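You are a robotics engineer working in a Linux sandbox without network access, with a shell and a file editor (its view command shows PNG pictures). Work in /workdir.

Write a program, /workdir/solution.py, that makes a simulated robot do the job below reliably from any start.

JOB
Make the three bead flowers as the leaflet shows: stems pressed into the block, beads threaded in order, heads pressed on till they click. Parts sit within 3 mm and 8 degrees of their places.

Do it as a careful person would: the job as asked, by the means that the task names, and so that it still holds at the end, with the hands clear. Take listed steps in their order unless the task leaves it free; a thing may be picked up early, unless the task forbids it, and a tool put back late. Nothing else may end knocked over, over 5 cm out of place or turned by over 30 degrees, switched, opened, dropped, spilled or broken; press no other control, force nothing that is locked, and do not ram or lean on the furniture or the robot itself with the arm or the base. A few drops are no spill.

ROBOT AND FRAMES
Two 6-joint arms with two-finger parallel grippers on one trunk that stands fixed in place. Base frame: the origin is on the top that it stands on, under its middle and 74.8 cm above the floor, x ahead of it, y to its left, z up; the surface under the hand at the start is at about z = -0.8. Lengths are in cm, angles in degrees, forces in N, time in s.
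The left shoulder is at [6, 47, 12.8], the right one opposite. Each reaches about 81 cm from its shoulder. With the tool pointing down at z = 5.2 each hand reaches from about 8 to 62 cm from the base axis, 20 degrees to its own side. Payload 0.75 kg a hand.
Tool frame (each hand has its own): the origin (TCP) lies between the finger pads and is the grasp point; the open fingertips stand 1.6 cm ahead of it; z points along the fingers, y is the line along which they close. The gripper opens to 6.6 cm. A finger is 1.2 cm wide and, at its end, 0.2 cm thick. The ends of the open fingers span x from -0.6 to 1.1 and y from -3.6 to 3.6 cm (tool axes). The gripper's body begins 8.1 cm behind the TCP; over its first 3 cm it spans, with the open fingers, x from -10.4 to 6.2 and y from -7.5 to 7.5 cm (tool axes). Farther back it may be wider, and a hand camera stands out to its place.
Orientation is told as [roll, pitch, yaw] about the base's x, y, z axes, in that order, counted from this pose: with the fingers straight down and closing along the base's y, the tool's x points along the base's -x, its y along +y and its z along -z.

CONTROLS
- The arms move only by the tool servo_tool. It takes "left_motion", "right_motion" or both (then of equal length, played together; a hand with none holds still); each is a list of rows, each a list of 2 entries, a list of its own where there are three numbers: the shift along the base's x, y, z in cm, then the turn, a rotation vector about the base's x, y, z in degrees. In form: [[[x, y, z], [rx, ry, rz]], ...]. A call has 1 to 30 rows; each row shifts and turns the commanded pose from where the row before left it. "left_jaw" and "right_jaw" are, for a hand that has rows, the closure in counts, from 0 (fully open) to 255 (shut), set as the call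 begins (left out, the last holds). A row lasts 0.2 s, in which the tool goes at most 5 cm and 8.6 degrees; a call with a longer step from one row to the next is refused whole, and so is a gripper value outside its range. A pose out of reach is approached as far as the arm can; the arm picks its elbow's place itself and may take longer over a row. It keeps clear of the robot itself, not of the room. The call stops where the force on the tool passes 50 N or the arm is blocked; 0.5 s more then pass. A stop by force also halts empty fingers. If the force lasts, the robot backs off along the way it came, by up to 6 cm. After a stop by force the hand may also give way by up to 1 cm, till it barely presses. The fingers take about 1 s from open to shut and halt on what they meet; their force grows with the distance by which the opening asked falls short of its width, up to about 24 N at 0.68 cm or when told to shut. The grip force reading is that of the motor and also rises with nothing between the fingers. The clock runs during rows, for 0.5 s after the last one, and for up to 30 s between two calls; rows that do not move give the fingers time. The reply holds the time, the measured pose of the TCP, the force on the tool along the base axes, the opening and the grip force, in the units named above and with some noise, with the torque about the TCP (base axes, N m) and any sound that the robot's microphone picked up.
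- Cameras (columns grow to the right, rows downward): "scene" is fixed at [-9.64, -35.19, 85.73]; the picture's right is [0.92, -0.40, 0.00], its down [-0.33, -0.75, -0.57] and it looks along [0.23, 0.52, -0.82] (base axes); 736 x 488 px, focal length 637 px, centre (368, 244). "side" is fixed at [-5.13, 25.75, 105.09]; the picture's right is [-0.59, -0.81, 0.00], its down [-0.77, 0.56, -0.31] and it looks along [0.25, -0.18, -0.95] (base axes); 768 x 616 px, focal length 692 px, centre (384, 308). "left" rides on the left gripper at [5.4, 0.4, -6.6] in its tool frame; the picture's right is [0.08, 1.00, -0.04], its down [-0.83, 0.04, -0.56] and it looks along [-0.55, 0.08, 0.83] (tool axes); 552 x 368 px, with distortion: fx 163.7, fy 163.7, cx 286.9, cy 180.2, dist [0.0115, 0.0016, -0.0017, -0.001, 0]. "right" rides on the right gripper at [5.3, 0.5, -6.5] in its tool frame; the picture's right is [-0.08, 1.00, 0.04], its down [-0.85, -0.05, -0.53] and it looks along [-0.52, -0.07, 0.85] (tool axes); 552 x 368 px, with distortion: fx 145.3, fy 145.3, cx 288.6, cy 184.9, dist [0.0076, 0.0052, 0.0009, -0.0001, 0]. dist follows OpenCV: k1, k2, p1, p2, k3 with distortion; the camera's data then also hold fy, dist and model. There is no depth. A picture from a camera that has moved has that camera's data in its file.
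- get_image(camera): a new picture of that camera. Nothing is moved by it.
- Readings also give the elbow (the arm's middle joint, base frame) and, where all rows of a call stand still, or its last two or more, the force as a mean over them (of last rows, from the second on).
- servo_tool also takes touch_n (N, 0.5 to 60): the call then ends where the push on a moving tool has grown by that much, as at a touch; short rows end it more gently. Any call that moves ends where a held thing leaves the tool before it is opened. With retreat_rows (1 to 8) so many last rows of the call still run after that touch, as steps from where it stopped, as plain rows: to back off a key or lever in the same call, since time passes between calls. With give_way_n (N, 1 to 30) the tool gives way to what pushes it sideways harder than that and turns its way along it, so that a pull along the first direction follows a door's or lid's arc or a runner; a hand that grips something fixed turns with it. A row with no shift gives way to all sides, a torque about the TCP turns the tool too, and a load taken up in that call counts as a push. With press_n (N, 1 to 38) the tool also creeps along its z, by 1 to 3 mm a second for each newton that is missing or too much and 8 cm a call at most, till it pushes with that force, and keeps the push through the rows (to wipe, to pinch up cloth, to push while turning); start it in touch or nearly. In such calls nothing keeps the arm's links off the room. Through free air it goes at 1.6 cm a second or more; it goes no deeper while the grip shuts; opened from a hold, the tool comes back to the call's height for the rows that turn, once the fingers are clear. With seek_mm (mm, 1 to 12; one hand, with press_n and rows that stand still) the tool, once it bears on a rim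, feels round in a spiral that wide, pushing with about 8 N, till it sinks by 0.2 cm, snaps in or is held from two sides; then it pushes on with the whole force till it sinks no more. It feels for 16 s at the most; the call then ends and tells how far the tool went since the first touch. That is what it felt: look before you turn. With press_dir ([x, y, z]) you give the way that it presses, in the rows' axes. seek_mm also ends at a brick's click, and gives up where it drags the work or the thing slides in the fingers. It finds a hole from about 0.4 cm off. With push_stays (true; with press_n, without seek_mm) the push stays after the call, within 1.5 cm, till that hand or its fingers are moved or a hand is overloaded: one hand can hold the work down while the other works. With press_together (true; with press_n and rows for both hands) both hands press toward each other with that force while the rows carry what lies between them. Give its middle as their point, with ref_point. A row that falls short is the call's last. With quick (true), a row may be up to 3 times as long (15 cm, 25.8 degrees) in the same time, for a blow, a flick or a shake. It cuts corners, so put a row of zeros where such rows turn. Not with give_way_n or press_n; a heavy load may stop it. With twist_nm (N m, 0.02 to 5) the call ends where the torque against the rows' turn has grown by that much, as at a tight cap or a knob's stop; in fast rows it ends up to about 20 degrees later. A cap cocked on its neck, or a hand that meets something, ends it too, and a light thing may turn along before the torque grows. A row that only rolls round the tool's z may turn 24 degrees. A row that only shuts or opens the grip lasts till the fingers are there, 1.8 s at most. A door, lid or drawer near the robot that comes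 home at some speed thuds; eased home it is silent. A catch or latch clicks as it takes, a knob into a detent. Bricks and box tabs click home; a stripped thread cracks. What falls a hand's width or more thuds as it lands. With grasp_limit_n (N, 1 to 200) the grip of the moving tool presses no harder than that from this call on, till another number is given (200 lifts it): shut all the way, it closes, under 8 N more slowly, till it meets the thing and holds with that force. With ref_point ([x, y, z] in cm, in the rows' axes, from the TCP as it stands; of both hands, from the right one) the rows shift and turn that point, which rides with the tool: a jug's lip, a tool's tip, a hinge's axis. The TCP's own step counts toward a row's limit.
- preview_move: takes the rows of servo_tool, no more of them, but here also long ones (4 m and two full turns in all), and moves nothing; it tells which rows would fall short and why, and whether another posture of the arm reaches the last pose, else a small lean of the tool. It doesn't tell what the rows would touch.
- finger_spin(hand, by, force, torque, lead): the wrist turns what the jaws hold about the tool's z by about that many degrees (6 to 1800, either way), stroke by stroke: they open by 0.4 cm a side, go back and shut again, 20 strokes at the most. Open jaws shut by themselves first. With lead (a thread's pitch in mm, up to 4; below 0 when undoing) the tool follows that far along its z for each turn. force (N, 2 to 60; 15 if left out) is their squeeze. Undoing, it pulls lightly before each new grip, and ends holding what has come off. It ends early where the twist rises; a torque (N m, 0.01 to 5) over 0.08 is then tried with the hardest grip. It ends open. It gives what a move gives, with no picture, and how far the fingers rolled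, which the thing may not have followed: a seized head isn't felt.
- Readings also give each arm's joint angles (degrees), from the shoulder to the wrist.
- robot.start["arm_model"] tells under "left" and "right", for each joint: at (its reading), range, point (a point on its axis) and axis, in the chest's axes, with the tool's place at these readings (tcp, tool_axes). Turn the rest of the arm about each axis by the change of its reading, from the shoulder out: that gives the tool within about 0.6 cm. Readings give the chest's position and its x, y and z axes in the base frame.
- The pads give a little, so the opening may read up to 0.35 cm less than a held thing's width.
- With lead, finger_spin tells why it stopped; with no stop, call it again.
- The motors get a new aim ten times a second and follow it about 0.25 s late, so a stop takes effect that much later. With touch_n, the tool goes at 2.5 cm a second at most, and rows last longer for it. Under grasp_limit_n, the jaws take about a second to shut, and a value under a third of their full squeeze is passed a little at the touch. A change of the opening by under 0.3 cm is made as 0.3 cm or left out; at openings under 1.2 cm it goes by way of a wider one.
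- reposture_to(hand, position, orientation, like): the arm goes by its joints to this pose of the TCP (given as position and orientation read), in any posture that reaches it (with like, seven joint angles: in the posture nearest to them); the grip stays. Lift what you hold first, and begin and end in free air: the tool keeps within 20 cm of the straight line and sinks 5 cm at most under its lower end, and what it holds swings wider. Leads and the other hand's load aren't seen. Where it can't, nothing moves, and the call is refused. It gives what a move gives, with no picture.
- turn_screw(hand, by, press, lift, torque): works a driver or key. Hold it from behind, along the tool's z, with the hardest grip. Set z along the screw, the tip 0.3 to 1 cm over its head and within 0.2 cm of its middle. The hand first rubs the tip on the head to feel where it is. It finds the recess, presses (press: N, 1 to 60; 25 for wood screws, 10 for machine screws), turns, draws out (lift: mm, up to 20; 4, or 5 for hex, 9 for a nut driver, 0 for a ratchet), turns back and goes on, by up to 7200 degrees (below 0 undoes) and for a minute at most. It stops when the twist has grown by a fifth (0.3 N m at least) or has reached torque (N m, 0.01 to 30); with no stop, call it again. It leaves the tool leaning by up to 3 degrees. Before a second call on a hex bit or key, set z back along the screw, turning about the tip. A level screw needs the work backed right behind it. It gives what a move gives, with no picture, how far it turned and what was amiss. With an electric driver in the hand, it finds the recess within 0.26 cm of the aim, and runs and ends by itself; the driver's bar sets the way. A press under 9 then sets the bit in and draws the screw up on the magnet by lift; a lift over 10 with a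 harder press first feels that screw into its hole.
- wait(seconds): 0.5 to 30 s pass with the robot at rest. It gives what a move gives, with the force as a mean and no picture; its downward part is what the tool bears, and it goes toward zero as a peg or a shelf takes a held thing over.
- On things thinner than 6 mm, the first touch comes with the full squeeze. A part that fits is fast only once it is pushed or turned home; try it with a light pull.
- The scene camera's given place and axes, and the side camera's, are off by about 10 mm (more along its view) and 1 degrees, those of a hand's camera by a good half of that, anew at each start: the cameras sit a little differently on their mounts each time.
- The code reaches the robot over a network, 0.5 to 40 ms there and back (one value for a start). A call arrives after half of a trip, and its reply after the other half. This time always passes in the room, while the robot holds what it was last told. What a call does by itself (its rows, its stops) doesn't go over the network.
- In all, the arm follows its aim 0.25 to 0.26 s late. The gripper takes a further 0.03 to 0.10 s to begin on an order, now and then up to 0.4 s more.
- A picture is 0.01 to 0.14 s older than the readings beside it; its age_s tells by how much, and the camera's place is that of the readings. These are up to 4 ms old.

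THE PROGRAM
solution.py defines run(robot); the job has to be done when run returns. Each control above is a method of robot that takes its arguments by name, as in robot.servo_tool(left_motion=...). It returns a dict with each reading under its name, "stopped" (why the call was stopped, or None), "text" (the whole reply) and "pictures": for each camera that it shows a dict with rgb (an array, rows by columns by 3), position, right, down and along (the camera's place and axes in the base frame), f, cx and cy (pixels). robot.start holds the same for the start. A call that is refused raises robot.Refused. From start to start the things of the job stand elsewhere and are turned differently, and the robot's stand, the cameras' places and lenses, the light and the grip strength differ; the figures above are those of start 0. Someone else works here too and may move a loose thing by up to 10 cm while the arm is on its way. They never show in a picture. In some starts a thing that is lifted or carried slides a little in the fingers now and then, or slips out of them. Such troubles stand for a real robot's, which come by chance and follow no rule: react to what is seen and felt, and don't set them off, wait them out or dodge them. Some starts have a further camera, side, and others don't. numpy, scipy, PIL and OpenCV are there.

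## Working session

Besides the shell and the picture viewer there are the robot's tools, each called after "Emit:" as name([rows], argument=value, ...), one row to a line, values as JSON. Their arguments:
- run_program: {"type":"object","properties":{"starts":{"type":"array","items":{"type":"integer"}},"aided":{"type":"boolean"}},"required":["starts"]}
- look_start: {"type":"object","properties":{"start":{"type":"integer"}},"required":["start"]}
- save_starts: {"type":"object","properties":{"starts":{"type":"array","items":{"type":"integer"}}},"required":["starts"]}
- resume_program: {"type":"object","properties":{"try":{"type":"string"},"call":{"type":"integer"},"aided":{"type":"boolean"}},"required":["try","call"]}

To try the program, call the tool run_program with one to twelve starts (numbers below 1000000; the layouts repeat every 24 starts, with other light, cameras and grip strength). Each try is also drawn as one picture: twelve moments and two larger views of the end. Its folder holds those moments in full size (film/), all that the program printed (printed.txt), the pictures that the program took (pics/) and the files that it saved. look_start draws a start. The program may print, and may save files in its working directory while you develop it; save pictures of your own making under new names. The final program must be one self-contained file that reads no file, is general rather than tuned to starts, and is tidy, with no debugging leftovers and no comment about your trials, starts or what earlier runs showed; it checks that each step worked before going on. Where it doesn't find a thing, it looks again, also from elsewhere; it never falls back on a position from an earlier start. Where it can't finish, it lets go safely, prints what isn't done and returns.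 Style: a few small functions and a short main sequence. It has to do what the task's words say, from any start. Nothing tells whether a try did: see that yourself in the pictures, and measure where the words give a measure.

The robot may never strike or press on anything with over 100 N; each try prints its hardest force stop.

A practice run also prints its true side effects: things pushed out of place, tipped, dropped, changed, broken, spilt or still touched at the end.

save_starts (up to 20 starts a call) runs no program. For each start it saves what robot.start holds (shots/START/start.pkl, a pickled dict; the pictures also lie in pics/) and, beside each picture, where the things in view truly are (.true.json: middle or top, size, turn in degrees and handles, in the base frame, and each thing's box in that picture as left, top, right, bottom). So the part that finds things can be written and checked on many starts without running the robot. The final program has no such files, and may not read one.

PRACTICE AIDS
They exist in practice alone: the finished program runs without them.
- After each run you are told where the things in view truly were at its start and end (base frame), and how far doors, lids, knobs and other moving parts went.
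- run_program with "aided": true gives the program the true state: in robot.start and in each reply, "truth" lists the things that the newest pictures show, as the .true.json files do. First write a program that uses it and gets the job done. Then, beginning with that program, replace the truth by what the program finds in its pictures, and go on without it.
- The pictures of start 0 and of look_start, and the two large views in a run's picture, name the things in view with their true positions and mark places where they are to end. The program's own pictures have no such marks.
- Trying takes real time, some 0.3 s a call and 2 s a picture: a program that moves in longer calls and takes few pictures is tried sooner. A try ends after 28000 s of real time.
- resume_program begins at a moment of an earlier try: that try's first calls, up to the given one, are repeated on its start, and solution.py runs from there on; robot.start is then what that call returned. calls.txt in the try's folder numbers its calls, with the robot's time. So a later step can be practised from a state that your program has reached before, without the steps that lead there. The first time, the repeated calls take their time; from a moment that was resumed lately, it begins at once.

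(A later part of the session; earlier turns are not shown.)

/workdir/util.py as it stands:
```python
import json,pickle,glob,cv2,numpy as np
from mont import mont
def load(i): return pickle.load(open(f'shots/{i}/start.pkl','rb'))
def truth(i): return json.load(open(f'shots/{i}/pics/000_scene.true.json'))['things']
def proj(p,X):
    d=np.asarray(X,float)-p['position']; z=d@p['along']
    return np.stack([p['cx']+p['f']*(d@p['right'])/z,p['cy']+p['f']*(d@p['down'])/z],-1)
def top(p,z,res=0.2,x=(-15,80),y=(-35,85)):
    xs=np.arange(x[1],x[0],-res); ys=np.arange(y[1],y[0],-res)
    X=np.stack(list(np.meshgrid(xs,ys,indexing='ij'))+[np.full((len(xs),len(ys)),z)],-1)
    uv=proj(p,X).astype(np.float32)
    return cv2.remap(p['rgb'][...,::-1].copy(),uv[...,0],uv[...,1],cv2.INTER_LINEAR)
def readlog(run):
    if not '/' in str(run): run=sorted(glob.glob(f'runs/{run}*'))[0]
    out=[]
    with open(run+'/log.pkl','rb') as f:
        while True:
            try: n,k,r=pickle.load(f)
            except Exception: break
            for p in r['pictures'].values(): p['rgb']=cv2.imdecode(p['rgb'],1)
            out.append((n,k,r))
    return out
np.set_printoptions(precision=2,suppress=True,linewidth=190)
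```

```bash
cd /workdir && cat src/h_act.py src/i_main.py
```

```text
# ---------------------------------------------------------------- handling one part

# Offsets (ahead, sideways) at which a part is offered when it meets a rim.
PECKS = [(0, 0), (-0.1, 0), (-0.03, 0), (-0.06, 0.1), (-0.06, -0.1), (0.12, 0), (-0.18, 0), (0.08, 0.13), (0.08, -0.13),
         (0.26, 0), (-0.28, 0)]
FREE_WAY = {"stem": 1.55, "bead": 0.7, "head": 0.65}    # a part that gets this far is not on a rim
PROBE_WAY = {"stem": 1.95, "bead": 1.95, "head": 1.05}
GRIPPED_PUSH, MOST_PUSH = 16, 40   # the hardest push on a part in the fingers, and with shut fingertips


def travel(arm, room, pose, gap):
    """Brings the hand to a pose by a free way; empty fingers take the given opening."""
    goal, arm.lead = arm.joints_for(pose), np.zeros(6)
    if goal is None:
        raise Failed(f"out of the {arm.side} arm's reach")
    for via in room.route(arm, goal, gap):
        arm.play([via], None if arm.load else gap)


def glance(arm, room, pose, point, all_round=False):
    """Views of a point from two free places beside a pose of the tool or from all round, and then from that pose."""
    way, side, views = flat(point - pose(arm.mount.p)), 3 * pose.R[:, 1], []
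    ahead, far = unit(way) * np.clip(norm(way), 4, 6), way + 9 * circle(5 * all_round)
    for shift in (*far, ahead + side, 0.4 * ahead - side, ahead - side, side, -side, ahead + 4 * Z, -0.6 * ahead, 4 * Z):
        if len(views) < 2 + 3 * all_round and room.allows(arm, [arm.tool(arm.goal), pose + shift, pose]):
            arm.line(pose + shift)
            views.append(look(arm))
    arm.line(pose)
    return views + [look(arm)]


def leans_back(pose):
    """Whether the fingers stand between the camera and what is below them."""
    return angle(pose.R[:, 0], Z) < 65


def examine(arm, room, part, move):
    """Looks closely at a part and mends its pose. Gives the precise grasp, or None if a new plan is needed."""
    travel(arm, room, move.grasp + HOVER * Z, opening(part, move.held))
    middle = move.grasp(move.held(Z * part.waist))
    views = glance(arm, room, move.grasp + (HOVER - 1) * Z, middle, part.sort != "head" and not part.upright)
    way = part.pose.axis if part.sort == "stem" else Z
    found = [locate(views, part.at(part.pose + shift * way), 1.4, 0.8) for shift in (0, 0.9, -0.9)]
    pose, shown = max(found, key=lambda item: item[1] - 0.02 * norm(item[0].p - part.pose.p))
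    note("see", part, views, pose, shown)  #DEV
    if part.sort != "stem":
        other, better = surest(locate(views, guess, 1.2, 0.6) for guess in part.resting(part.base, part.leans))
        if better > shown: say("   other", angle(other.axis, Z), heading(other.axis), better)  #DEV
        if better > max(shown + 0.04, SURE) and (shown < FAINT or angle(other.axis, pose.axis) > 15):
            part.pose = other
            return None
    if shown < FAINT:
        raise Failed(f"the {part} is no longer where it was")
    grasp, part.pose = pose * part.pose.inv * move.grasp, pose
    return grasp if room.cost(arm, grasp, HOVER, opening(part, move.held)) < move.cost + HARD else None


def take(arm, part, move, grasp):
    """Grips a part and lifts it."""
    arm.sink(grasp, PAD)
    arm.grip(0)
    held = arm.pose.inv * grasp * move.held
    note("grip", part, arm, grasp, held, move)  #DEV
    width = 2 * part.radius if part.sort == "stem" else np.ptp(move.held(part.points)[:, 1])
    if not 0.87 * width - 0.13 < arm.gap < 1.2 * width:
        raise Failed(f"the fingers have no good hold of the {part}")
    arm.load, part.pose = part.at(held + Y * (move.held.p - held.p)), None
    arm.line(grasp + HOVER * Z, 1.2)


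def let_go(arm):
    """Opens the fingers and tells where the part was."""
    pose, gap, arm.load = arm.pose * arm.load.pose, opening(arm.load, arm.load.pose), None
    arm.grip(gap)
    return pose


def back_off(arm):
    """Lifts the hand clear after trouble. It keeps a part that it still holds."""
    if arm.gap < EMPTY_GAP:
        arm.load = None
    if not arm.load:
        arm.grip(min(arm.gap + 1, FULL_GAP))
    arm.play([q for q in arm.postures(arm.pose, arm.pose + HOVER * Z, 1.5) if q is not None])
    arm.sync()


def check_hold(arm, views):
    """Measures how the part sits in the fingers, in which it may have slid or tipped, and masks it in the views."""
    part, riding = arm.load.at(arm.pose * arm.load.pose), [view.in_hand() for view in views]
    across = arm.pose.R[:, 1]
    tip = {"stem": 4 * across, "bead": 7 * np.cross(across, Z), "head": 0 * Z}[part.sort]
    slips = [(np.zeros(6), 0)] + [(np.r_[-way * Z, 0, 0, 0], 0.15) for way in (0.5, 1)]
    slips += [(np.r_[0, 0, 0, count * tip], 0.05) for count in (1, -1, 2, -2) if tip.any()]
    found = [(part.pose, FAINT)]
    for slip, doubt in slips:
        guess = part.at(nudged(part.pose, slip, part.waist * Z))
        pose, counts = measure(riding, guess, 0.7 + 0.05 * part.height, [0.2, 0.2, 0.2, 2, 2])
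        found.append((pose, certainty(part, counts) - doubt))
    note("hold", arm, views, *surest(found), [c for _, c in found[1:]])  #DEV
    arm.load.pose = arm.pose.inv * surest(found)[0]
    for view in views:
        view.hide_load()


def put_down(arm, room, part, move):
    """Sets the held part down on the table."""
    travel(arm, room, move.target + HOVER * Z, arm.gap)
    check_hold(arm, [look(arm)])
    target = aligned(move.target, arm.load.pose, move.target * move.held)
    arm.sink(target + -0.2 * Z, PAD)
    note("put", part, arm, target)  #DEV
    pose = let_go(arm)
    part.pose = pose + Z * (move.target(move.held.p) - pose.p)
    arm.line(target + HOVER * Z, 2)


def find_flower(views, flower):
    """Measures where a flower stands."""
    foot, counts = measure(views, flower.column(), 1.2, [1, 1, 0.3, 1, 1])
    note("column", flower, flower.column(), views, foot, counts)  #DEV
    if np.sort(counts[0] / (counts[1] + 8))[-2:].mean() < SURE:
        raise Failed("the block is no longer where it was")
    flower.stand(foot)


def engage(arm, room, flower, hover):
    """Offers the held part till stem and hole find each other; gives the tool pose at which to let go."""
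    for ahead, sideways in PECKS:
        views = glance(arm, room, hover, flower.foot.p, leans_back(hover))
        check_hold(arm, views)
        find_flower(views, flower)
        entry = aligned(hover, arm.load.pose, Pose(flower.foot(Z * flower.mouth)))
        entry += ahead * np.cross(entry.R[:, 1], Z) + sideways * entry.R[:, 1]
        arm.sink(entry + 0.3 * Z, arm.load.pose.p)
        note("over", flower, arm, entry, (ahead, sideways), [look(arm)])  #DEV
        way = arm.probe(entry, PROBE_WAY[arm.load.sort])
        if way > FREE_WAY[arm.load.sort]:
            return entry + -Z * (min(way, flower.depth) if arm.load.sort == "bead" else flower.depth)
        note("blocked", flower, arm, entry, [look(arm)])  #DEV
        arm.line(entry + 4 * Z, 1.5)
    raise Failed(f"the {arm.load} does not go on")


def push(arm, pose, most):
    """Pushes down harder and harder, till the thing below clicks."""
    for force in np.arange(6, 1.3 * most, 4):
        if "snap" not in Arm.heard and arm.push < most and arm.pose.p[2] > pose.p[2] - 1.6:
            arm.press(pose, force)
            say("      press", force, arm.push, arm.pose.p - pose.p)  #DEV
    arm.press(pose, 0)


def find_mounted(views, part):
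    """The pose of a part on its flower, or None if it does not show there."""
    pose, shown = locate(views, replace(part, pieces=[piece for piece in part.pieces if piece.colour]), 0.6, 0.4)
    note("sits", part, views, pose, shown)  #DEV
    return pose if shown > SURE and norm(pose.p - part.pose.p) < 1 else None


def mount(arm, room, flower, move):
    """Puts the held part on its flower."""
    sort, hover, Arm.heard = arm.load.sort, move.target + (flower.depth + 4) * Z, ""
    travel(arm, room, hover, arm.gap)
    end = engage(arm, room, flower, hover)
    if sort == "head":
        push(arm, end, GRIPPED_PUSH)
    else:
        arm.line(end, 0.7)
    note("in", flower, arm, end)  #DEV
    flower.add(let_go(arm), firm="snap" in Arm.heard)
    arm.line(hover, 2)
    if sort == "bead":
        flower.firm = bool(find_mounted(glance(arm, room, hover, flower.foot.p, leans_back(hover)), flower.last))


def make_sure(arm, room, flower, move):
    """Looks for the part that was put on last. Shut fingertips press a stem or a head till it clicks."""
    part, hover = flower.last, move.target + 4 * Z
    travel(arm, room, hover, FULL_GAP)
    views = glance(arm, room, hover, flower.foot.p)
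    pose = part.sort == "head" and find_mounted(views, part)
    if not pose:
        find_flower(views, flower)
        pose = find_mounted(views, part)
    if not pose:
        flower.undo()
        raise Failed(f"the {part} is not on its flower")
    if part.sort != "bead":
        touch = move.target + ((pose if part.sort == "head" else part.pose)(Z * part.height) - move.target(PAD))
        arm.grip(0)
        arm.sink(touch + 0.2 * Z, PAD)
        arm.line(touch + -0.2 * Z)
        push(arm, touch, MOST_PUSH)
        arm.line(hover)
        if "snap" not in Arm.heard:
            raise Failed(f"the {part} did not click")
    flower.firm = True


# ---------------------------------------------------------------- the job

# Viewpoints (x, y, z, yaw, tilt) from which the hand cameras see the whole table.
TOURS = {"left": [(39, 40, 24, 20, -15), (40, 40, 26, 30, 15), (37, 40, 25, 67, 8), (30, 39, 24, 113, -4),
                  (34, 34, 25, 100, -15), (31, 22, 24, 62, -8), (26, 12, 25, 0, 25), (14, 14, 24, 10, 0),
                  (36, 7, 24, -22, 6), (22, 4, 24, -70, 15), (16, 16, 24, -108, -13), (30, 20, 24, -140, -15),
                  (34, 20, 24, -76, -15), (35, 38, 24, -120, -3), (39, 44, 24, -140, -15), (31, 37, 25, -30, 0)],
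         "right": [(29, -23, 24, 99, 6), (39, -13, 24, 41, 20), (26, -2, 24, 79, -2), (16, -6, 24, 18, -8),
                   (35, -5, 24, -56, -12), (23, -12, 24, -95, -2), (36, -16, 24, -44, -9), (29, -37, 25, 20, 0)]}
RESTS = {"left": (30, 45, 25, 0, 0), "right": (30, -45, 25, 0, 0)}
MOST_MOVES, MOST_TRIES = 12, 5   # moves for one part, and tries for one move


def viewpoint(arm, x, y, z, yaw, tilt):
    """A pose high over the table, and higher by what hangs from the hand."""
    return tool_pose([x, y, z + (arm.load.waist if arm.load else 0)], yaw, tilt)


class Builder:
    """Works with one arm at a time while the other one rests."""

    def __init__(self, robot):
        self.troubles, self.scene, self.part = (Failed, robot.Refused), None, None
        self.arms = [Arm(robot, side) for side in TOURS]
        self.busy = self.arms[-1]

    def go(self, pose):
        if self.scene:
            travel(self.busy, Room(self.scene, self.arms), pose, FULL_GAP)
        else:
            self.busy.play([self.busy.joints_for(pose)], FULL_GAP)

    def use(self, arm):
        """Sends the arm that worked last to its resting place unless it goes on."""
        if self.busy is not arm:
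            self.go(viewpoint(self.busy, *RESTS[self.busy.side]))
        self.busy = arm or self.busy

    def tour(self, scatter):
        """Pictures of the whole table, from viewpoints that are scattered round the usual ones."""
        views = []
        for arm in self.arms:
            self.use(arm)
            for place in TOURS[arm.side]:
                pose = viewpoint(arm, *(place + scatter * RANDOM.uniform(-1, 1, 5) * [1, 1, 0.3, 5, 2]))
                if arm.joints_for(pose) is not None and not (self.scene and Room(self.scene, self.arms).crowds(arm, pose)):
                    self.go(pose)
                    views.append(look(arm))
        return views

    def get_bearings(self):
        """Calibrates the arms, reads the leaflet and finds the kit."""
        for arm in self.arms:
            arm.sync()
        for scatter in (0, 1, 1.5):
            try:
                matches = Matches(self.tour(scatter))
                calibrate(self.arms, matches)
                self.scene = Scene(matches.views, matches.points())
                note("scene", self)  #DEV
                return
            except Failed as trouble:
                print(f"Looking again: {trouble}")
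        raise Failed("the kit was not found")

    def plan(self, part, tried):
        """The next move for a part or, where the fingers can't get at it, for a neighbour that is in their way."""
        holding = any(arm.load for arm in self.arms)
        if not holding and part.pose is None:
            raise Failed(f"the {part} is not in sight")
        for candidate in [self.part] if holding else [part, *self.scene.neighbours(part)]:
            move = Planner(self.scene, self.arms, candidate, tried).next_move()
            if move.cost < np.inf:
                return candidate, move
        raise Failed(f"no way to get at the {part}")

    def advance(self, part, tried):
        """Plans a move that is unlike those that were tried, and makes it."""
        self.part, move = self.plan(part, tried)
        room, flower = Room(self.scene, self.arms, self.part), self.scene.flower_of(self.part)
        note("move", self, self.part, move)  #DEV
        tried.append(move)
        self.use(move.arm)
        if self.part not in self.scene.loose:
            return make_sure(move.arm, room, flower, move)
        if not move.arm.load:
            grasp = examine(move.arm, room, self.part, move)
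            if not grasp:
                return None
            take(move.arm, self.part, move, grasp)
        if move.mounts:
            return mount(move.arm, room, flower, move)
        return put_down(move.arm, room, self.part, move)

    def recover(self):
        """A part that slipped right over its flower may be on it. After other trouble, all is looked at anew."""
        arm, flower = self.busy, self.scene.flower_of(self.part)
        pose = arm.load and arm.pose * arm.load.pose
        back_off(arm)
        if pose and not arm.load and norm(flat(pose.p - flower.foot.p)) < 1 and self.part is self.scene.to_do[0]:
            flower.add(pose, firm=False)
        else:
            if self.part in self.scene.loose:
                self.part.pose = None
            self.scene.survey(self.tour(3), held=arm.load and self.part)
            note("scene", self)  #DEV

    def handle(self, part):
        """Makes one move with a part. After trouble it looks again and tries another way."""
        self.part, tried = part, []
        for failures in range(MOST_TRIES):
            try:
                if failures:
                    self.recover()
                if part in self.scene.to_do:
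                    self.advance(part, tried)
                return
            except self.troubles as trouble:
                print(f"Trouble with the {part}: {trouble}")
        raise Failed(f"the {part} could not be handled")

    def add(self, part):
        """Mounts a part."""
        for _ in range(MOST_MOVES):
            self.handle(part)
            if part not in self.scene.to_do:
                return
        raise Failed(f"the {part} could not be mounted")

    def make_room(self):
        """Moves the beads and heads that the flowers would hem in to free spots."""
        for part in self.scene.loose:
            if part.sort != "stem" and part.pose and hemmed_in(self.scene, self.arms, part):
                self.handle(part)

    def withdraw(self):
        """Sets down what a hand still holds and takes the hands clear."""
        for arm in self.arms:
            try:
                if arm.load and arm.gap > EMPTY_GAP:
                    planner = Planner(self.scene, self.arms, self.part)
                    self.use(arm)
                    put_down(arm, planner.room, self.part, planner.lay_aside())
                self.use(None)
            except self.troubles as trouble:
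                print(f"The {self.busy.side} hand is not clear: {trouble}")


def run(robot):
    builder = Builder(robot)
    try:
        builder.get_bearings()
        builder.make_room()
        for part in builder.scene.to_do:
            builder.add(part)
        print("The three flowers are made.")
    except builder.troubles as trouble:
        left = ", ".join(map(str, builder.scene.to_do)) if builder.scene else "all parts"
        print(f"Stopped: {trouble}. Not mounted: {left}.")
    builder.withdraw()
```

```bash
cd /workdir && cat src/a_arm.py
```

```text
"""Builds the three bead flowers. Lengths are in cm, angles in degrees, forces in N."""
import copy
import functools
import itertools
import time
from dataclasses import dataclass, field, replace

import cv2
import numpy as np
from scipy import ndimage
from scipy.spatial.transform import Rotation

X, Y, Z = np.eye(3)
DOWN = np.diag([-1.0, 1.0, -1.0])
RANDOM = np.random.default_rng(0)


class Failed(Exception):
    """A step did not work out."""


# ---------------------------------------------------------------- geometry

def norm(v):
    return np.linalg.norm(v, axis=-1)


def unit(v):
    return v / np.maximum(norm(v), 1e-9)[..., None]


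def flat(v):
    return v * [1, 1, 0]


def turn(vector):
    """Rotation matrix of a rotation vector."""
    return cv2.Rodrigues(np.radians(vector))[0]


def turn_between(start, end):
    return Rotation.from_matrix(end @ start.T).as_rotvec(degrees=True)


def angle(a, b):
    return np.degrees(np.arctan2(max((a @ a) * (b @ b) - (a @ b) ** 2, 0) ** 0.5, a @ b))


def swing(a, b):
    """The smallest rotation that takes direction a to direction b."""
    return turn(unit(np.cross(a, b)) * angle(a, b))


def heading(v):
    return np.degrees(np.arctan2(v[1], v[0]))


def wrap(degrees, period=360):
    return (degrees + period / 2) % period - period / 2


def circle(count):
    t = np.linspace(0, 2 * np.pi, count, endpoint=False)
    return np.c_[np.cos(t), np.sin(t), 0 * t]


def lattice(*axes):
    return np.stack(np.meshgrid(*axes, indexing="ij"), -1).reshape(-1, len(axes)).astype(float)


def damped_solve(matrix, target, damping=0.06):
    return np.linalg.solve(matrix.T @ matrix + damping**2 * np.eye(matrix.shape[1]), matrix.T @ target)


@dataclass
class Pose:
    p: np.ndarray
    R: np.ndarray = field(default_factory=lambda: np.eye(3))

    def __call__(self, points):
        return self.p + np.asarray(points) @ self.R.T

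    def __mul__(self, other):
        return Pose(self(other.p), self.R @ other.R)

    def __add__(self, shift):
        return Pose(self.p + shift, self.R)

    @property
    def inv(self):
        return Pose(-self.p @ self.R, self.R.T)

    @property
    def axis(self):
        return self.R[:, 2]

    def towards(self, other, share):
        return Pose(self.p + share * (other.p - self.p), turn(share * turn_between(self.R, other.R)) @ self.R)


@dataclass(eq=False)
class Solid:
    """A box whose upright edges may be rounded."""
    pose: Pose
    half: np.ndarray
    rounding: float = 0.0

    @property
    def points(self):
        corners = lattice(*[np.linspace(-1, 1, 5)] * 3) * (self.half - self.rounding * (X + Y))
        return self.pose((corners[:, None] + self.rounding * circle(8)).reshape(-1, 3))

    def distance(self, points):
        x, y, z = np.moveaxis(abs((points - self.pose.p) @ self.pose.R) - self.half, -1, 0)
        return corner_distance(corner_distance(x + self.rounding, y + self.rounding) - self.rounding, z)


def corner_distance(a, b):
    return np.hypot(np.maximum(a, 0), np.maximum(b, 0)) + np.minimum(np.maximum(a, b), 0)


# ---------------------------------------------------------------- arms

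UPPER_ARM, FOREARM, HAND = np.array([5.955, 0, 30]), 30.0, 19.98
FULL_GAP, EMPTY_GAP, FINGERTIP = 6.6, 0.2, 1.6
JOINTS = [0, 1, 3, 4, 5, 6]
STIFFNESS = np.radians([43, 265, 227, 78, 37, 10]) * 100   # N cm for each degree
FRICTION = np.array([0.35, 0.45, 0.3, 0.05, 0.1, 0.1])     # degrees by which a joint trails its aim
SAG, SAG_PER_CM = np.array([0, 0, 0.25, 0, 0.15, 0]), np.array([0, 0.025, 0, 0, 0, 0])
ROW_LIMITS, SINK_STEP = np.array([4.5, 8.3]), 0.4
TOUCH = 8   # an upward force that friction in the joints does not explain


class Arm:
    """One arm. Poses are true poses: the calibrated joint offsets are taken into account."""
    heard = ""   # what the robot's microphone picked up since the last part was offered to a flower

    def __init__(self, robot, side):
        model = robot.start["arm_model"][side]
        self.robot, self.side = robot, side
        self.sign = model["axis"][0][2]
        self.shoulder = np.add(model["point"][1], robot.start["chest position"])
        self.limits = np.array(model["range"])[JOINTS]
        self.offsets, self.balance = np.zeros(6), np.ones(3)
        self.load = None   # the part in the fingers, placed in the tool's frame
        self.read(robot.start)
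        self.forget_aim()
        self.mount = self.told_mount = self.pose.inv * camera_pose(robot.start["pictures"][side])

    def links(self, q):
        """Frames at the shoulder, the elbow, the wrist and the TCP."""
        upper = Pose(self.shoulder, turn(Z * self.sign * q[0]) @ turn(Y * q[1]))
        fore = upper * Pose(UPPER_ARM, turn(Y * q[2]))
        wrist = fore * Pose(Z * FOREARM, turn(Z * self.sign * q[3]) @ turn(Y * q[4]))
        return upper, fore, wrist, wrist * Pose(Z * HAND, turn(Z * self.sign * q[5]))

    def tool(self, q):
        return self.links(q)[3]

    def jacobian(self, q):
        """Shift and turn of the tool for one degree of each joint."""
        upper, fore, wrist, tool = self.links(q)
        axes = np.array([self.sign * Z, upper.R[:, 1], fore.R[:, 1],
                         self.sign * fore.axis, wrist.R[:, 1], self.sign * tool.axis])
        levers = tool.p - np.array([upper.p, upper.p, fore.p, wrist.p, wrist.p, wrist.p])
        return np.c_[np.radians(np.cross(axes, levers)), axes].T

    def joints_for(self, pose, spare=1.0):
        """Joint angles for a tool pose, or None where it is out of reach."""
        reach = pose.p - HAND * pose.axis - self.shoulder
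        span, upper = norm(reach), norm(UPPER_ARM)
        if not 8 < span < upper + FOREARM - 0.5 - 0.1 * spare:
            return None
        lean = angle(reach, Z) - np.degrees(np.arccos((span**2 + upper**2 - FOREARM**2) / (2 * span * upper)))
        fore = angle(reach, Z) + np.degrees(np.arccos((span**2 + FOREARM**2 - upper**2) / (2 * span * FOREARM)))
        lean -= angle(UPPER_ARM, Z)
        w = (turn(Z * heading(reach)) @ turn(Y * fore)).T @ pose.R
        q = np.array([self.sign * heading(reach), lean, fore - lean, self.sign * heading(w[:, 2]),
                      angle(w[:, 2], Z), self.sign * heading([-w[2, 0], w[2, 1]])])
        inside = np.all((q - self.offsets > self.limits[:, 0] + spare) & (q - self.offsets < self.limits[:, 1] - spare))
        return q if inside and q[4] > 8 + spare and abs(q[3]) < 110 else None

    @property
    def joints(self):
        return self.q + self.offsets

    @property
    def pose(self):
        return self.tool(self.joints)

    def sharpened(self, q, told):
        """Rounded joint readings, made finer by the reading of the tool's pose."""
        rough, weights = self.tool(q), np.repeat([20.0, 3.0], 3)
        miss = np.r_[told.p - rough.p, turn_between(rough.R, told.R)]
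        return q + damped_solve(self.jacobian(q) * weights[:, None], miss * weights, 1)

    def read(self, reply):
        def get(name):
            return np.array(reply[f"{self.side}_{name}"])
        told = Pose(get("position"), Rotation.from_euler("xyz", get("orientation"), degrees=True).as_matrix() @ DOWN)
        self.q = self.sharpened(get("joint angles")[JOINTS], told)
        self.gap, self.push = float(get("finger_gap")), get("ft_force")[2]
        Arm.heard += str(reply.get("heard") or "")

    def forget_aim(self):
        self.aim, self.goal, self.way, self.lead = self.q, self.joints, np.zeros(6), np.zeros(6)

    def sync(self):
        """Makes the pose that the motors aim at equal to the present one, and thereby known."""
        pose = self.tool(self.q)
        self.forget_aim()
        self.read(self.robot.reposture_to(
            hand=self.side, position=pose.p.tolist(), like=np.insert(self.q, 2, 0).tolist(),
            orientation=Rotation.from_matrix(pose.R @ DOWN).as_euler("xyz", degrees=True).tolist()))

    def rows_to(self, q):
        """Rows that turn the joints evenly to q, aiming beyond it by their friction and sag."""
        self.way = np.clip(self.way + (q - self.goal) / 0.04, -1, 1)
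        sag = SAG + SAG_PER_CM * norm(flat(self.links(q)[2].p - self.shoulder))
        start, self.aim, self.goal = self.aim, q - self.offsets + self.lead + FRICTION * self.way - sag, q
        count = 1
        while True:
            poses = [self.tool(between) for between in np.linspace(start, self.aim, count + 1)]
            rows = np.array([[b.p - a.p, turn_between(a.R, b.R)] for a, b in zip(poses, poses[1:])])
            load = np.max(norm(rows) / ROW_LIMITS)
            if load <= 1:
                return rows.tolist()
            count = int(np.ceil(count * load))

    def play(self, path, gap=None):
        """Sends the joints through a list of postures; gap sets the opening of the fingers first."""
        jaw = {} if gap is None else {f"{self.side}_jaw": int(np.clip(255 * (1 - gap / FULL_GAP), 0, 255))}
        rows = [row for q in path for row in self.rows_to(q)]
        for first in range(0, len(rows), 30):
            reply = self.robot.servo_tool(**{f"{self.side}_motion": rows[first:first + 30]}, **jaw)
            self.read(reply)
            if reply["stopped"] or "would meet" in reply["text"]:
                self.forget_aim()
                raise Failed(reply["stopped"] or "the robot is in its own way")

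    def grip(self, gap):
        self.play([self.goal] * 3, gap)

    def postures(self, start, end, step):
        """Joint angles along a straight line of the tool; None for those out of reach."""
        count = int(max(norm(end.p - start.p), norm(turn_between(start.R, end.R)) / 2) / step) + 1
        return [self.joints_for(start.towards(end, (i + 1) / count), 0) for i in range(count)]

    def line(self, pose, step=3.0, gap=None):
        path = self.postures(self.tool(self.goal), pose, step)
        if any(q is None for q in path):
            raise Failed(f"out of the {self.side} arm's reach")
        self.play(path, gap)

    def steer(self, point, goal, gain=0.7):
        """Learns by how much a point of the tool misses its place. The wrist, which sticks least, mends it sideways."""
        pose, jacobian = self.pose, self.jacobian(self.joints)
        miss = np.clip(goal(point) - pose(point), -0.7, 0.7) * gain
        moves = jacobian[:3] + np.cross(np.radians(jacobian[3:].T), pose.R @ point).T
        self.lead = self.lead + damped_solve(jacobian, [0, 0, 0.7 * miss[2], 0, 0, 0])
        self.lead[3:5] += damped_solve(moves[:2, 3:5], miss[:2])

    def sink(self, pose, point):
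        """Comes down onto a pose in short steps, so that no joint sticks or reverses, and steers on the way."""
        for left in range(4, -1, -1):
            self.line(pose + left * SINK_STEP * Z, 2)
            if self.push > TOUCH or not left:
                break
            self.steer(point, self.tool(self.goal))
        if self.pose.p[2] > pose.p[2] + 1.2:
            raise Failed("something is in the hand's way")

    def probe(self, pose, depth):
        """Goes gently down from a pose, and tells how far the tool got before something resisted."""
        idle = self.push
        DEV["probe"] = []  #DEV
        for step in np.arange(0.1, depth, 0.3):
            self.line(pose + -step * Z)
            DEV["probe"].append(f"{self.pose.p[2] - pose.p[2]:.2f}/{self.push - idle:.0f}")  #DEV
            if self.push - idle > 4.5:
                say("      probe", *DEV["probe"])  #DEV
                return pose.p[2] - self.pose.p[2]
        say("      probe", *DEV["probe"])  #DEV
        return np.inf

    def press(self, pose, force):
        """Bends the soft joints just so far that the tool pushes straight down through a pose with that force."""
        pose += Z * (self.pose.p - pose.p)
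        self.steer(FINGERTIP * Z, pose)
        q = self.joints_for(pose, 0)
        q = q + np.degrees(self.jacobian(q)[2] * -force) / STIFFNESS
        self.play(np.linspace(self.goal, q, 3)[1:])


def tool_pose(position, yaw, tilt):
    """The tool with its camera looking towards the yaw and its fingers tilted that way from straight down."""
    return Pose(np.array(position, float), turn(Z * yaw) @ turn(-Y * tilt) @ DOWN)


def camera_pose(picture):
    axes = np.stack([picture[name] for name in ("right", "down", "along")], 1)
    return Pose(np.array(picture["position"], float), Rotation.from_matrix(axes).as_matrix())
```

```bash
cd /workdir && cat tmp/v.py; cat tmp/i.py; cat exp/off.py; cat exp/notes.py; ls runs/035_start143/pics | sed -n '/^9[0-5]/p' | tr '\n' ' '
```

```text
"""v.py RUN n:what[:half] ... : overlay crops of notes"""
exec(open('exp/off.py').read())
ims=[];want=[a.split(':') for a in sys.argv[2:]]
for n,w,get,L in notes(sys.argv[1]):
    for x in want:
        if int(x[0])==n and x[1]==w:
            a=get();h=float(x[2]) if len(x)>2 else 3.5;c=None
            if w in('see','sits'): p,V=a[0].at(a[2]),a[1]
            if w=='hold': p,V=a[0].load.at(a[2]),a[1];[setattr(v,'pose',a[0].pose*a[0].mount) for v in V]
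            if w=='column': p,V=a[1].at(a[3]),a[2];c=p.pose(Z*p.waist/2)
            if w in('over','blocked'):
                f,arm,V=a[0],a[1],a[-1];p=arm.load.at(arm.pose*arm.load.pose);col=f.column().at(f.foot)
                ims.append(facing(V[0],p.pose.p,h,240,[(col.pose,q) for q in col.pieces[-1:]]+[(p.pose,q) for q in p.pieces]));continue
            ims+=[shown(v,p,c,h,240) for v in (V[-1:] if len(x)>3 else V)]
mont(ims,'tmp/a.png',6)
"""i.py RUN n n n: whole pictures (nearest get_image at or after n)"""
exec(open('exp/off.py').read())
ims=[]
for a in sys.argv[1:]:
    if '_' in a: L=next(notes(a))[3];continue
    k=int(a)
    while L[k][0]!='get_image': k+=1
    im=cv2.imdecode(L[k][2]['pictures'][L[k][1]['camera']]['rgb'],1)[...,::-1].copy();im=cv2.resize(im,None,fx=.64,fy=.64,interpolation=cv2.INTER_AREA);cv2.putText(im,str(k),(2,14),0,.5,(0,0,255));ims.append(im)
mont(ims,'tmp/a.png',4)
import sys,time,re;sys.path.insert(0,'.')
from util import *
import os
def say(*a): print(*[('%.2f'%x if isinstance(x,float) else x) for x in a])
open('tmp/all.py','w').write(''.join(open(f).read() for f in sorted(glob.glob('src/*.py'))))
exec(compile(open('tmp/all.py').read(),'tmp/all.py','exec'))
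def tourviews(run,n=21):
    L=readlog(run);n=21 if int(re.findall(r'\d{3}_',run)[0][:3])<33 else 24
    class Rb: start=L[0][2]
    A={s:Arm(Rb,s) for s in('left','right')};V=[]
    for name,k,r in L[1:]:
        if name=='get_image':
            V.append(View(r['pictures'][k['camera']],A[k['camera']]))
            if len(V)==n: break
        else:
            for a in A.values(): a.read(r)
    return list(A.values()),V,truth(int(run.split('start')[1])%24)
def caltour(run,n=21):
    f='tmp/cal_%s.pkl'%run.split('/')[-1]
    A,V,T=tourviews(run,n)
    if not os.path.exists(f):
        M=Matches(V);calibrate(A,M);pickle.dump(([(a.offsets,a.mount.p,a.mount.R,a.balance) for a in A],M.points()),open(f,'wb'))
    c,P=pickle.load(open(f,'rb'))
    for a,(o,p,R,b) in zip(A,c): a.offsets,a.mount,a.balance=o,Pose(p,R),b
    for v in V: v.follow_arm()
    return A,V,T,P
def facing(v,c,half=3.5,size=350,items=(),grid=False,up=Z):
    """virtual crop looking straight at c"""
    c=np.array(c,float);d=unit(c-v.pose.p);r=unit(np.cross(d,up+.01*X));u=np.cross(r,d);t=np.linspace(-half,half,size)
    im=cv2.remap(v.rgb[...,::-1].copy(),v.project(c+t[None,:,None]*r-t[:,None,None]*u).astype(np.float32),None,cv2.INTER_CUBIC);k=(size-1)/2/half
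    if grid:
        for a,b in lattice(*[np.arange(-int(half),half)]*2): cv2.circle(im,(int((a+half)*k+.5),int((b+half)*k+.5)),2 if a==b==0 else 1,(255,0,0),-1)
    for i,pts,px,_ in trace(v,items):
        pose=items[i][0]
        for p,ok in zip(pose(pts)-v.pose.p,v.shows(px)):
            p=p*norm(c-v.pose.p)/(p@d);cv2.circle(im,(int((p@r+half)*k*8),int((half-p@u)*k*8)),7,(0,0,255) if ok else (255,0,0),-1,16,3)
    return im
def plot(S,V,h=1.5):
    im=mosaic(V,TABLE+Z*(S.table+h)).astype(np.uint8);im=np.ascontiguousarray(im[...,::-1])
    def poly(pts,c): cv2.polylines(im,[cv2.convexHull(np.round((pts-TABLE[0,0])[:,1::-1]/CELL).astype(np.int32))],True,c)
    for s in S.stands+S.leaflet.sheets+S.walls: poly(s.points,(0,0,255))
    for s in S.clutter: poly(s.pose.p[None]+.1*circle(4),(0,0,0))
    for p in S.parts:
        if p.pose is not None: poly(p.middle+1.4*(p.pose(p.points)-p.middle),(255,0,0))
    return im[::-1,::-1]
NAMES=[None,'green bead','orange bead','pink bead','purple bead','green bead','yellow bead','orange bead','white bead','teal bead','pink bead','purple bead','green bead','yellow stem','blue head','green stem']
def check(S,T):
    E=[min([p.pose(Z*p.height/2)-t['centre'] for p in S.parts if str(p)==n and p.pose is not None] or [np.ones(3)*99],key=norm) for n,t in list(zip(NAMES,T))[1:]];m=np.median(E,0)
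    return 'shift',m,'table %.2f scale %.3f'%(S.table-T[0]['foot_top_z'][0],S.scale*22/T[0]['size'][0]),[(n,e-m) for n,e in zip(NAMES[1:],E) if norm(e-m)>.55],'missing',[str(p) for p in S.parts if p.pose is None]
import zlib
def notes(run):
    """yields (call number, what, args, reply) of a run"""
    if '/' not in run: run=sorted(glob.glob(f'runs/{run}*'))[0]
    L=[]
    with open(run+'/log.pkl','rb') as f:
        while True:
            try: L.append(pickle.load(f))
            except Exception: break
    A={}
    def back(o):
        if isinstance(o,tuple) and len(o)==2 and o[0]=='View':
            n,k,r=L[o[1]];a=A[k['camera']];a.read(next(x[2] for x in L[o[1]::-1] if 'left_position' in x[2]))
            p=r['pictures'][k['camera']];v=View(dict(p,rgb=cv2.imdecode(p['rgb'],1)),a);v.n=o[1];return v
        if isinstance(o,tuple) and len(o)==2 and isinstance(o[1],dict):
            x=object.__new__(globals()[o[0]]);vars(x).update(back(o[1]));return modern(x)
        if isinstance(o,dict): return {k:back(v) for k,v in o.items()}
        if isinstance(o,list): return [back(v) for v in o]
        return o
    with open(run+'/notes.pkl','rb') as f:
        while True:
            try: n,what,z=pickle.load(f)
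            except Exception: break
            get=lambda z=z:back(pickle.loads(zlib.decompress(z)))
            if what=='scene': A.update({a.side:a for a in get()[0].arms})
            yield n,what,get,L
def shown(v,p,c=None,half=3.5,size=300): return facing(v,p.middle if c is None else c,half,size,[(p.pose,x) for x in p.pieces])
def tours(run,only=None):
    """yields (n, builder after the survey, views) of the later tours"""
    last=None
    for n,w,get,L in notes(run):
        if w=='scene' and last and (only is None or n in only):
            B=get()[0];A={a.side:a for a in B.arms};V=[]
            for i in range(last+1,n+1):
                nm,k,r=L[i]
                if nm=='get_image':
                    p=r['pictures'][k['camera']];V.append(View(dict(p,rgb=cv2.imdecode(p['rgb'],1)),A[k['camera']]))
                elif 'left_position' in r: [a.read(r) for a in A.values()]
            yield n,B,V
        last=n or 1
def between(run,lo,hi):
    """the builder as last noted before call lo, and the views of calls lo..hi"""
    for n,w,get,L in notes(run):
        if n>lo: break
        if w in('scene','move'): g=get
    B=g()[0];A={a.side:a for a in B.arms};V=[]
    for nm,k,r in L[lo:hi+1]:
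        if nm=='get_image':
            if k['camera'] in A: p=r['pictures'][k['camera']];V.append(View(dict(p,rgb=cv2.imdecode(p['rgb'],1)),A[k['camera']]))
        elif 'left_position' in r: [a.read(r) for a in A.values()]
    return B,V,L
def fresh(p):
    """a noted part with today's model"""
    k=next(x for x in KIT if str(x)==str(p));k=k.scaled(p.waist/k.waist).at(p.pose);vars(p).update(vars(k));return p
def modern(x):
    if isinstance(x,Part) and x.sort!='flower': fresh(x)
    if isinstance(x,Scene) and isinstance(x.rack,list): x.rack=x.rack[0]
    if isinstance(x,Scene): x.first_views=None
    return x
KIT=kit()
def firsts(run,S):
    if '/' not in run: run=sorted(glob.glob(f'runs/{run}*'))[0]
    V=caltour(run)[1]
    for view in V:
        for sheet in S.leaflet.sheets: view.hide(sheet.pose(lattice(np.linspace(-1, 1, 9), np.linspace(-0.7, 1, 9), [1]) * sheet.half))
    return V


# ---- development notes
_NAMES=[None,'green bead','orange bead','pink bead','purple bead','green bead','yellow bead','orange bead','white bead','teal bead','pink bead','purple bead','green bead','yellow stem','blue head','green stem']
_KIND={'green bead':'round','pink bead':'round','white bead':'round','orange bead':'disc','purple bead':'cube','yellow bead':'barrel','teal bead':'barrel','yellow stem':'short','green stem':'long','orange stem':'medium|mid','blue head':'forget','white head':'daisy','red head':'tulip'}
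def _true(part,p):
    import re
    T=[t for t in DEV['truth'] or [] if re.search(_KIND[str(part)],t['name']) and norm(np.array(t['centre'])-p)<2.5]
    return min(T,key=lambda t:norm(np.array(t['centre'])-p),default=None)
def _err(part,pose):
    c=pose(Z*part.height/2);t=_true(part,c)
    return (c-t['centre'],t['tilt']) if t else (np.full(3,np.nan),None)
_N=open('notes.pkl','wb')
def _plain(o):
    if isinstance(o,View): return ('View',o.n)
    if isinstance(o,Arm): return ('Arm',_plain({k:v for k,v in vars(o).items() if k!='robot'}))
    if isinstance(o,(Pose,Solid,Piece,Part,Flower,Scene,Leaflet,Move)): return (type(o).__name__,_plain(vars(o)))
    if isinstance(o,Builder): return ('Builder',_plain(dict(arms=o.arms,scene=o.scene,busy=o.busy and o.busy.side)))
    if isinstance(o,dict): return {k:_plain(v) for k,v in o.items() if k not in('image','page','first_views')}
    if isinstance(o,list): return [_plain(v) for v in o]
    return o
def _back(o):
    if isinstance(o,tuple) and len(o)==2 and isinstance(o[1],dict):
        x=object.__new__(globals()[o[0]]);vars(x).update(_back(o[1]));return x
    if isinstance(o,dict): return {k:_back(v) for k,v in o.items()}
    if isinstance(o,list): return [_back(v) for v in o]
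    return o
_look=look
def look(arm):
    v=_look(arm);v.n=DEV['n'];return v
def note(what,*a):
    import zlib
    _pk.dump((DEV['n'],what,zlib.compress(_pk.dumps(_plain(list(a))))),_N);_N.flush()
    tl=lambda g:round(np.degrees(np.arcsin(-g.R[2,0])))
    if what=='scene':
        S=a[0].scene;say('SCENE scale',round(S.scale,3),'table',S.table,'missing',[str(p) for p in S.parts if p.pose is None],'lying',[str(p) for p in S.parts if p.pose is not None and not p.upright],[f.done for f in S.flowers])
    if what=='move':
        _,p,m=a;say('MOVE',p,m.arm.side,'mount' if m.mounts else 'shift',m.cost,*((m.grasp.p,tl(m.grasp)) if m.grasp else ['PRESS']),'->',m.target.p,tl(m.target))
    if what in('see','sits'):
        p,V,pose,c=a;say('  ',what,len(V),'moved',pose(Z*p.waist)-p.middle,'lean',angle(pose.axis,Z),'cert',float(c),'err',*_err(p,pose))
    if what=='grip':
        p,arm,g,held,m=a;say('   grip miss',held(Z*p.waist)-m.held(Z*p.waist),'gap',arm.gap,np.ptp(m.held(p.points)[:,1]),'push',arm.push,'err',*_err(p,arm.pose*held))
    if what=='hold':
        arm,V,pose,c,al=a;p=arm.load;pose=arm.pose.inv*pose;say('   hold',len(V),'mid',pose(Z*p.waist)-p.middle,'turn',turn_between(p.pose.R,pose.R).round(1),'cert',float(c),'err',*_err(p,arm.pose*pose),*(['ALT',np.array(al)] if np.argmax(al) else []))
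    if what=='column':
        f,p,V,pose,c=a;s=f.parts[0];say('  ',what,pose(Z*p.waist)-p.middle,'lean',turn_between(p.pose.R,pose.R)[:2].round(1),'share',share(c),(c[0]/(c[1]+1)).round(1),'err',*(_err(s,pose*Pose(Z*f.seat(0))) if f.done else ()))
    if what=='over':
        f,arm,e,off,V=a;p=arm.load;t=_true(p,(arm.pose*p.pose)(Z*p.height/2));s=f.parts[0];ts=f.done and _true(s,s.pose(Z*s.height/2))
        F=np.array([np.cross(e.R[:,1],Z),e.R[:,1],Z])
        V[0].hide(V[0].tool(p.pose(p.points)));c=f.column().at(f.foot);ft,_=measure(V,c,.4,[.3,.3,.001,.01,.01])
        say('   OVER',off,'col',(F@(ft.p-f.foot.p))[:2],'miss',F@(arm.pose(p.pose.p)-e(p.pose.p)),'true',F@(np.array(t['centre'])-ts['centre']-Z*(p.height+s.height)/2) if t and ts else None)
    if what in('in','put'):
        f,arm,e=a;p=arm.load;say('  ',what,arm.pose(p.pose.p)-e(p.pose.p),'push',arm.push,'gap',arm.gap,'err',*_err(p,arm.pose*p.pose),*[(t['centre'],t['yaw'],t['tilt']) for t in DEV['truth'] or [] if 'block' in t['name']])
903_left.json 903_left.png 916_left.json 916_left.png 918_left.json 918_left.png 920_left.json 920_left.png 930_left.json 930_left.png 941_left.json 941_left.png 943_left.json 943_left.png 945_left.json 945_left.png 955_left.json 955_left.png 957_left.json 957_left.png 959_left.json 959_left.png 
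```

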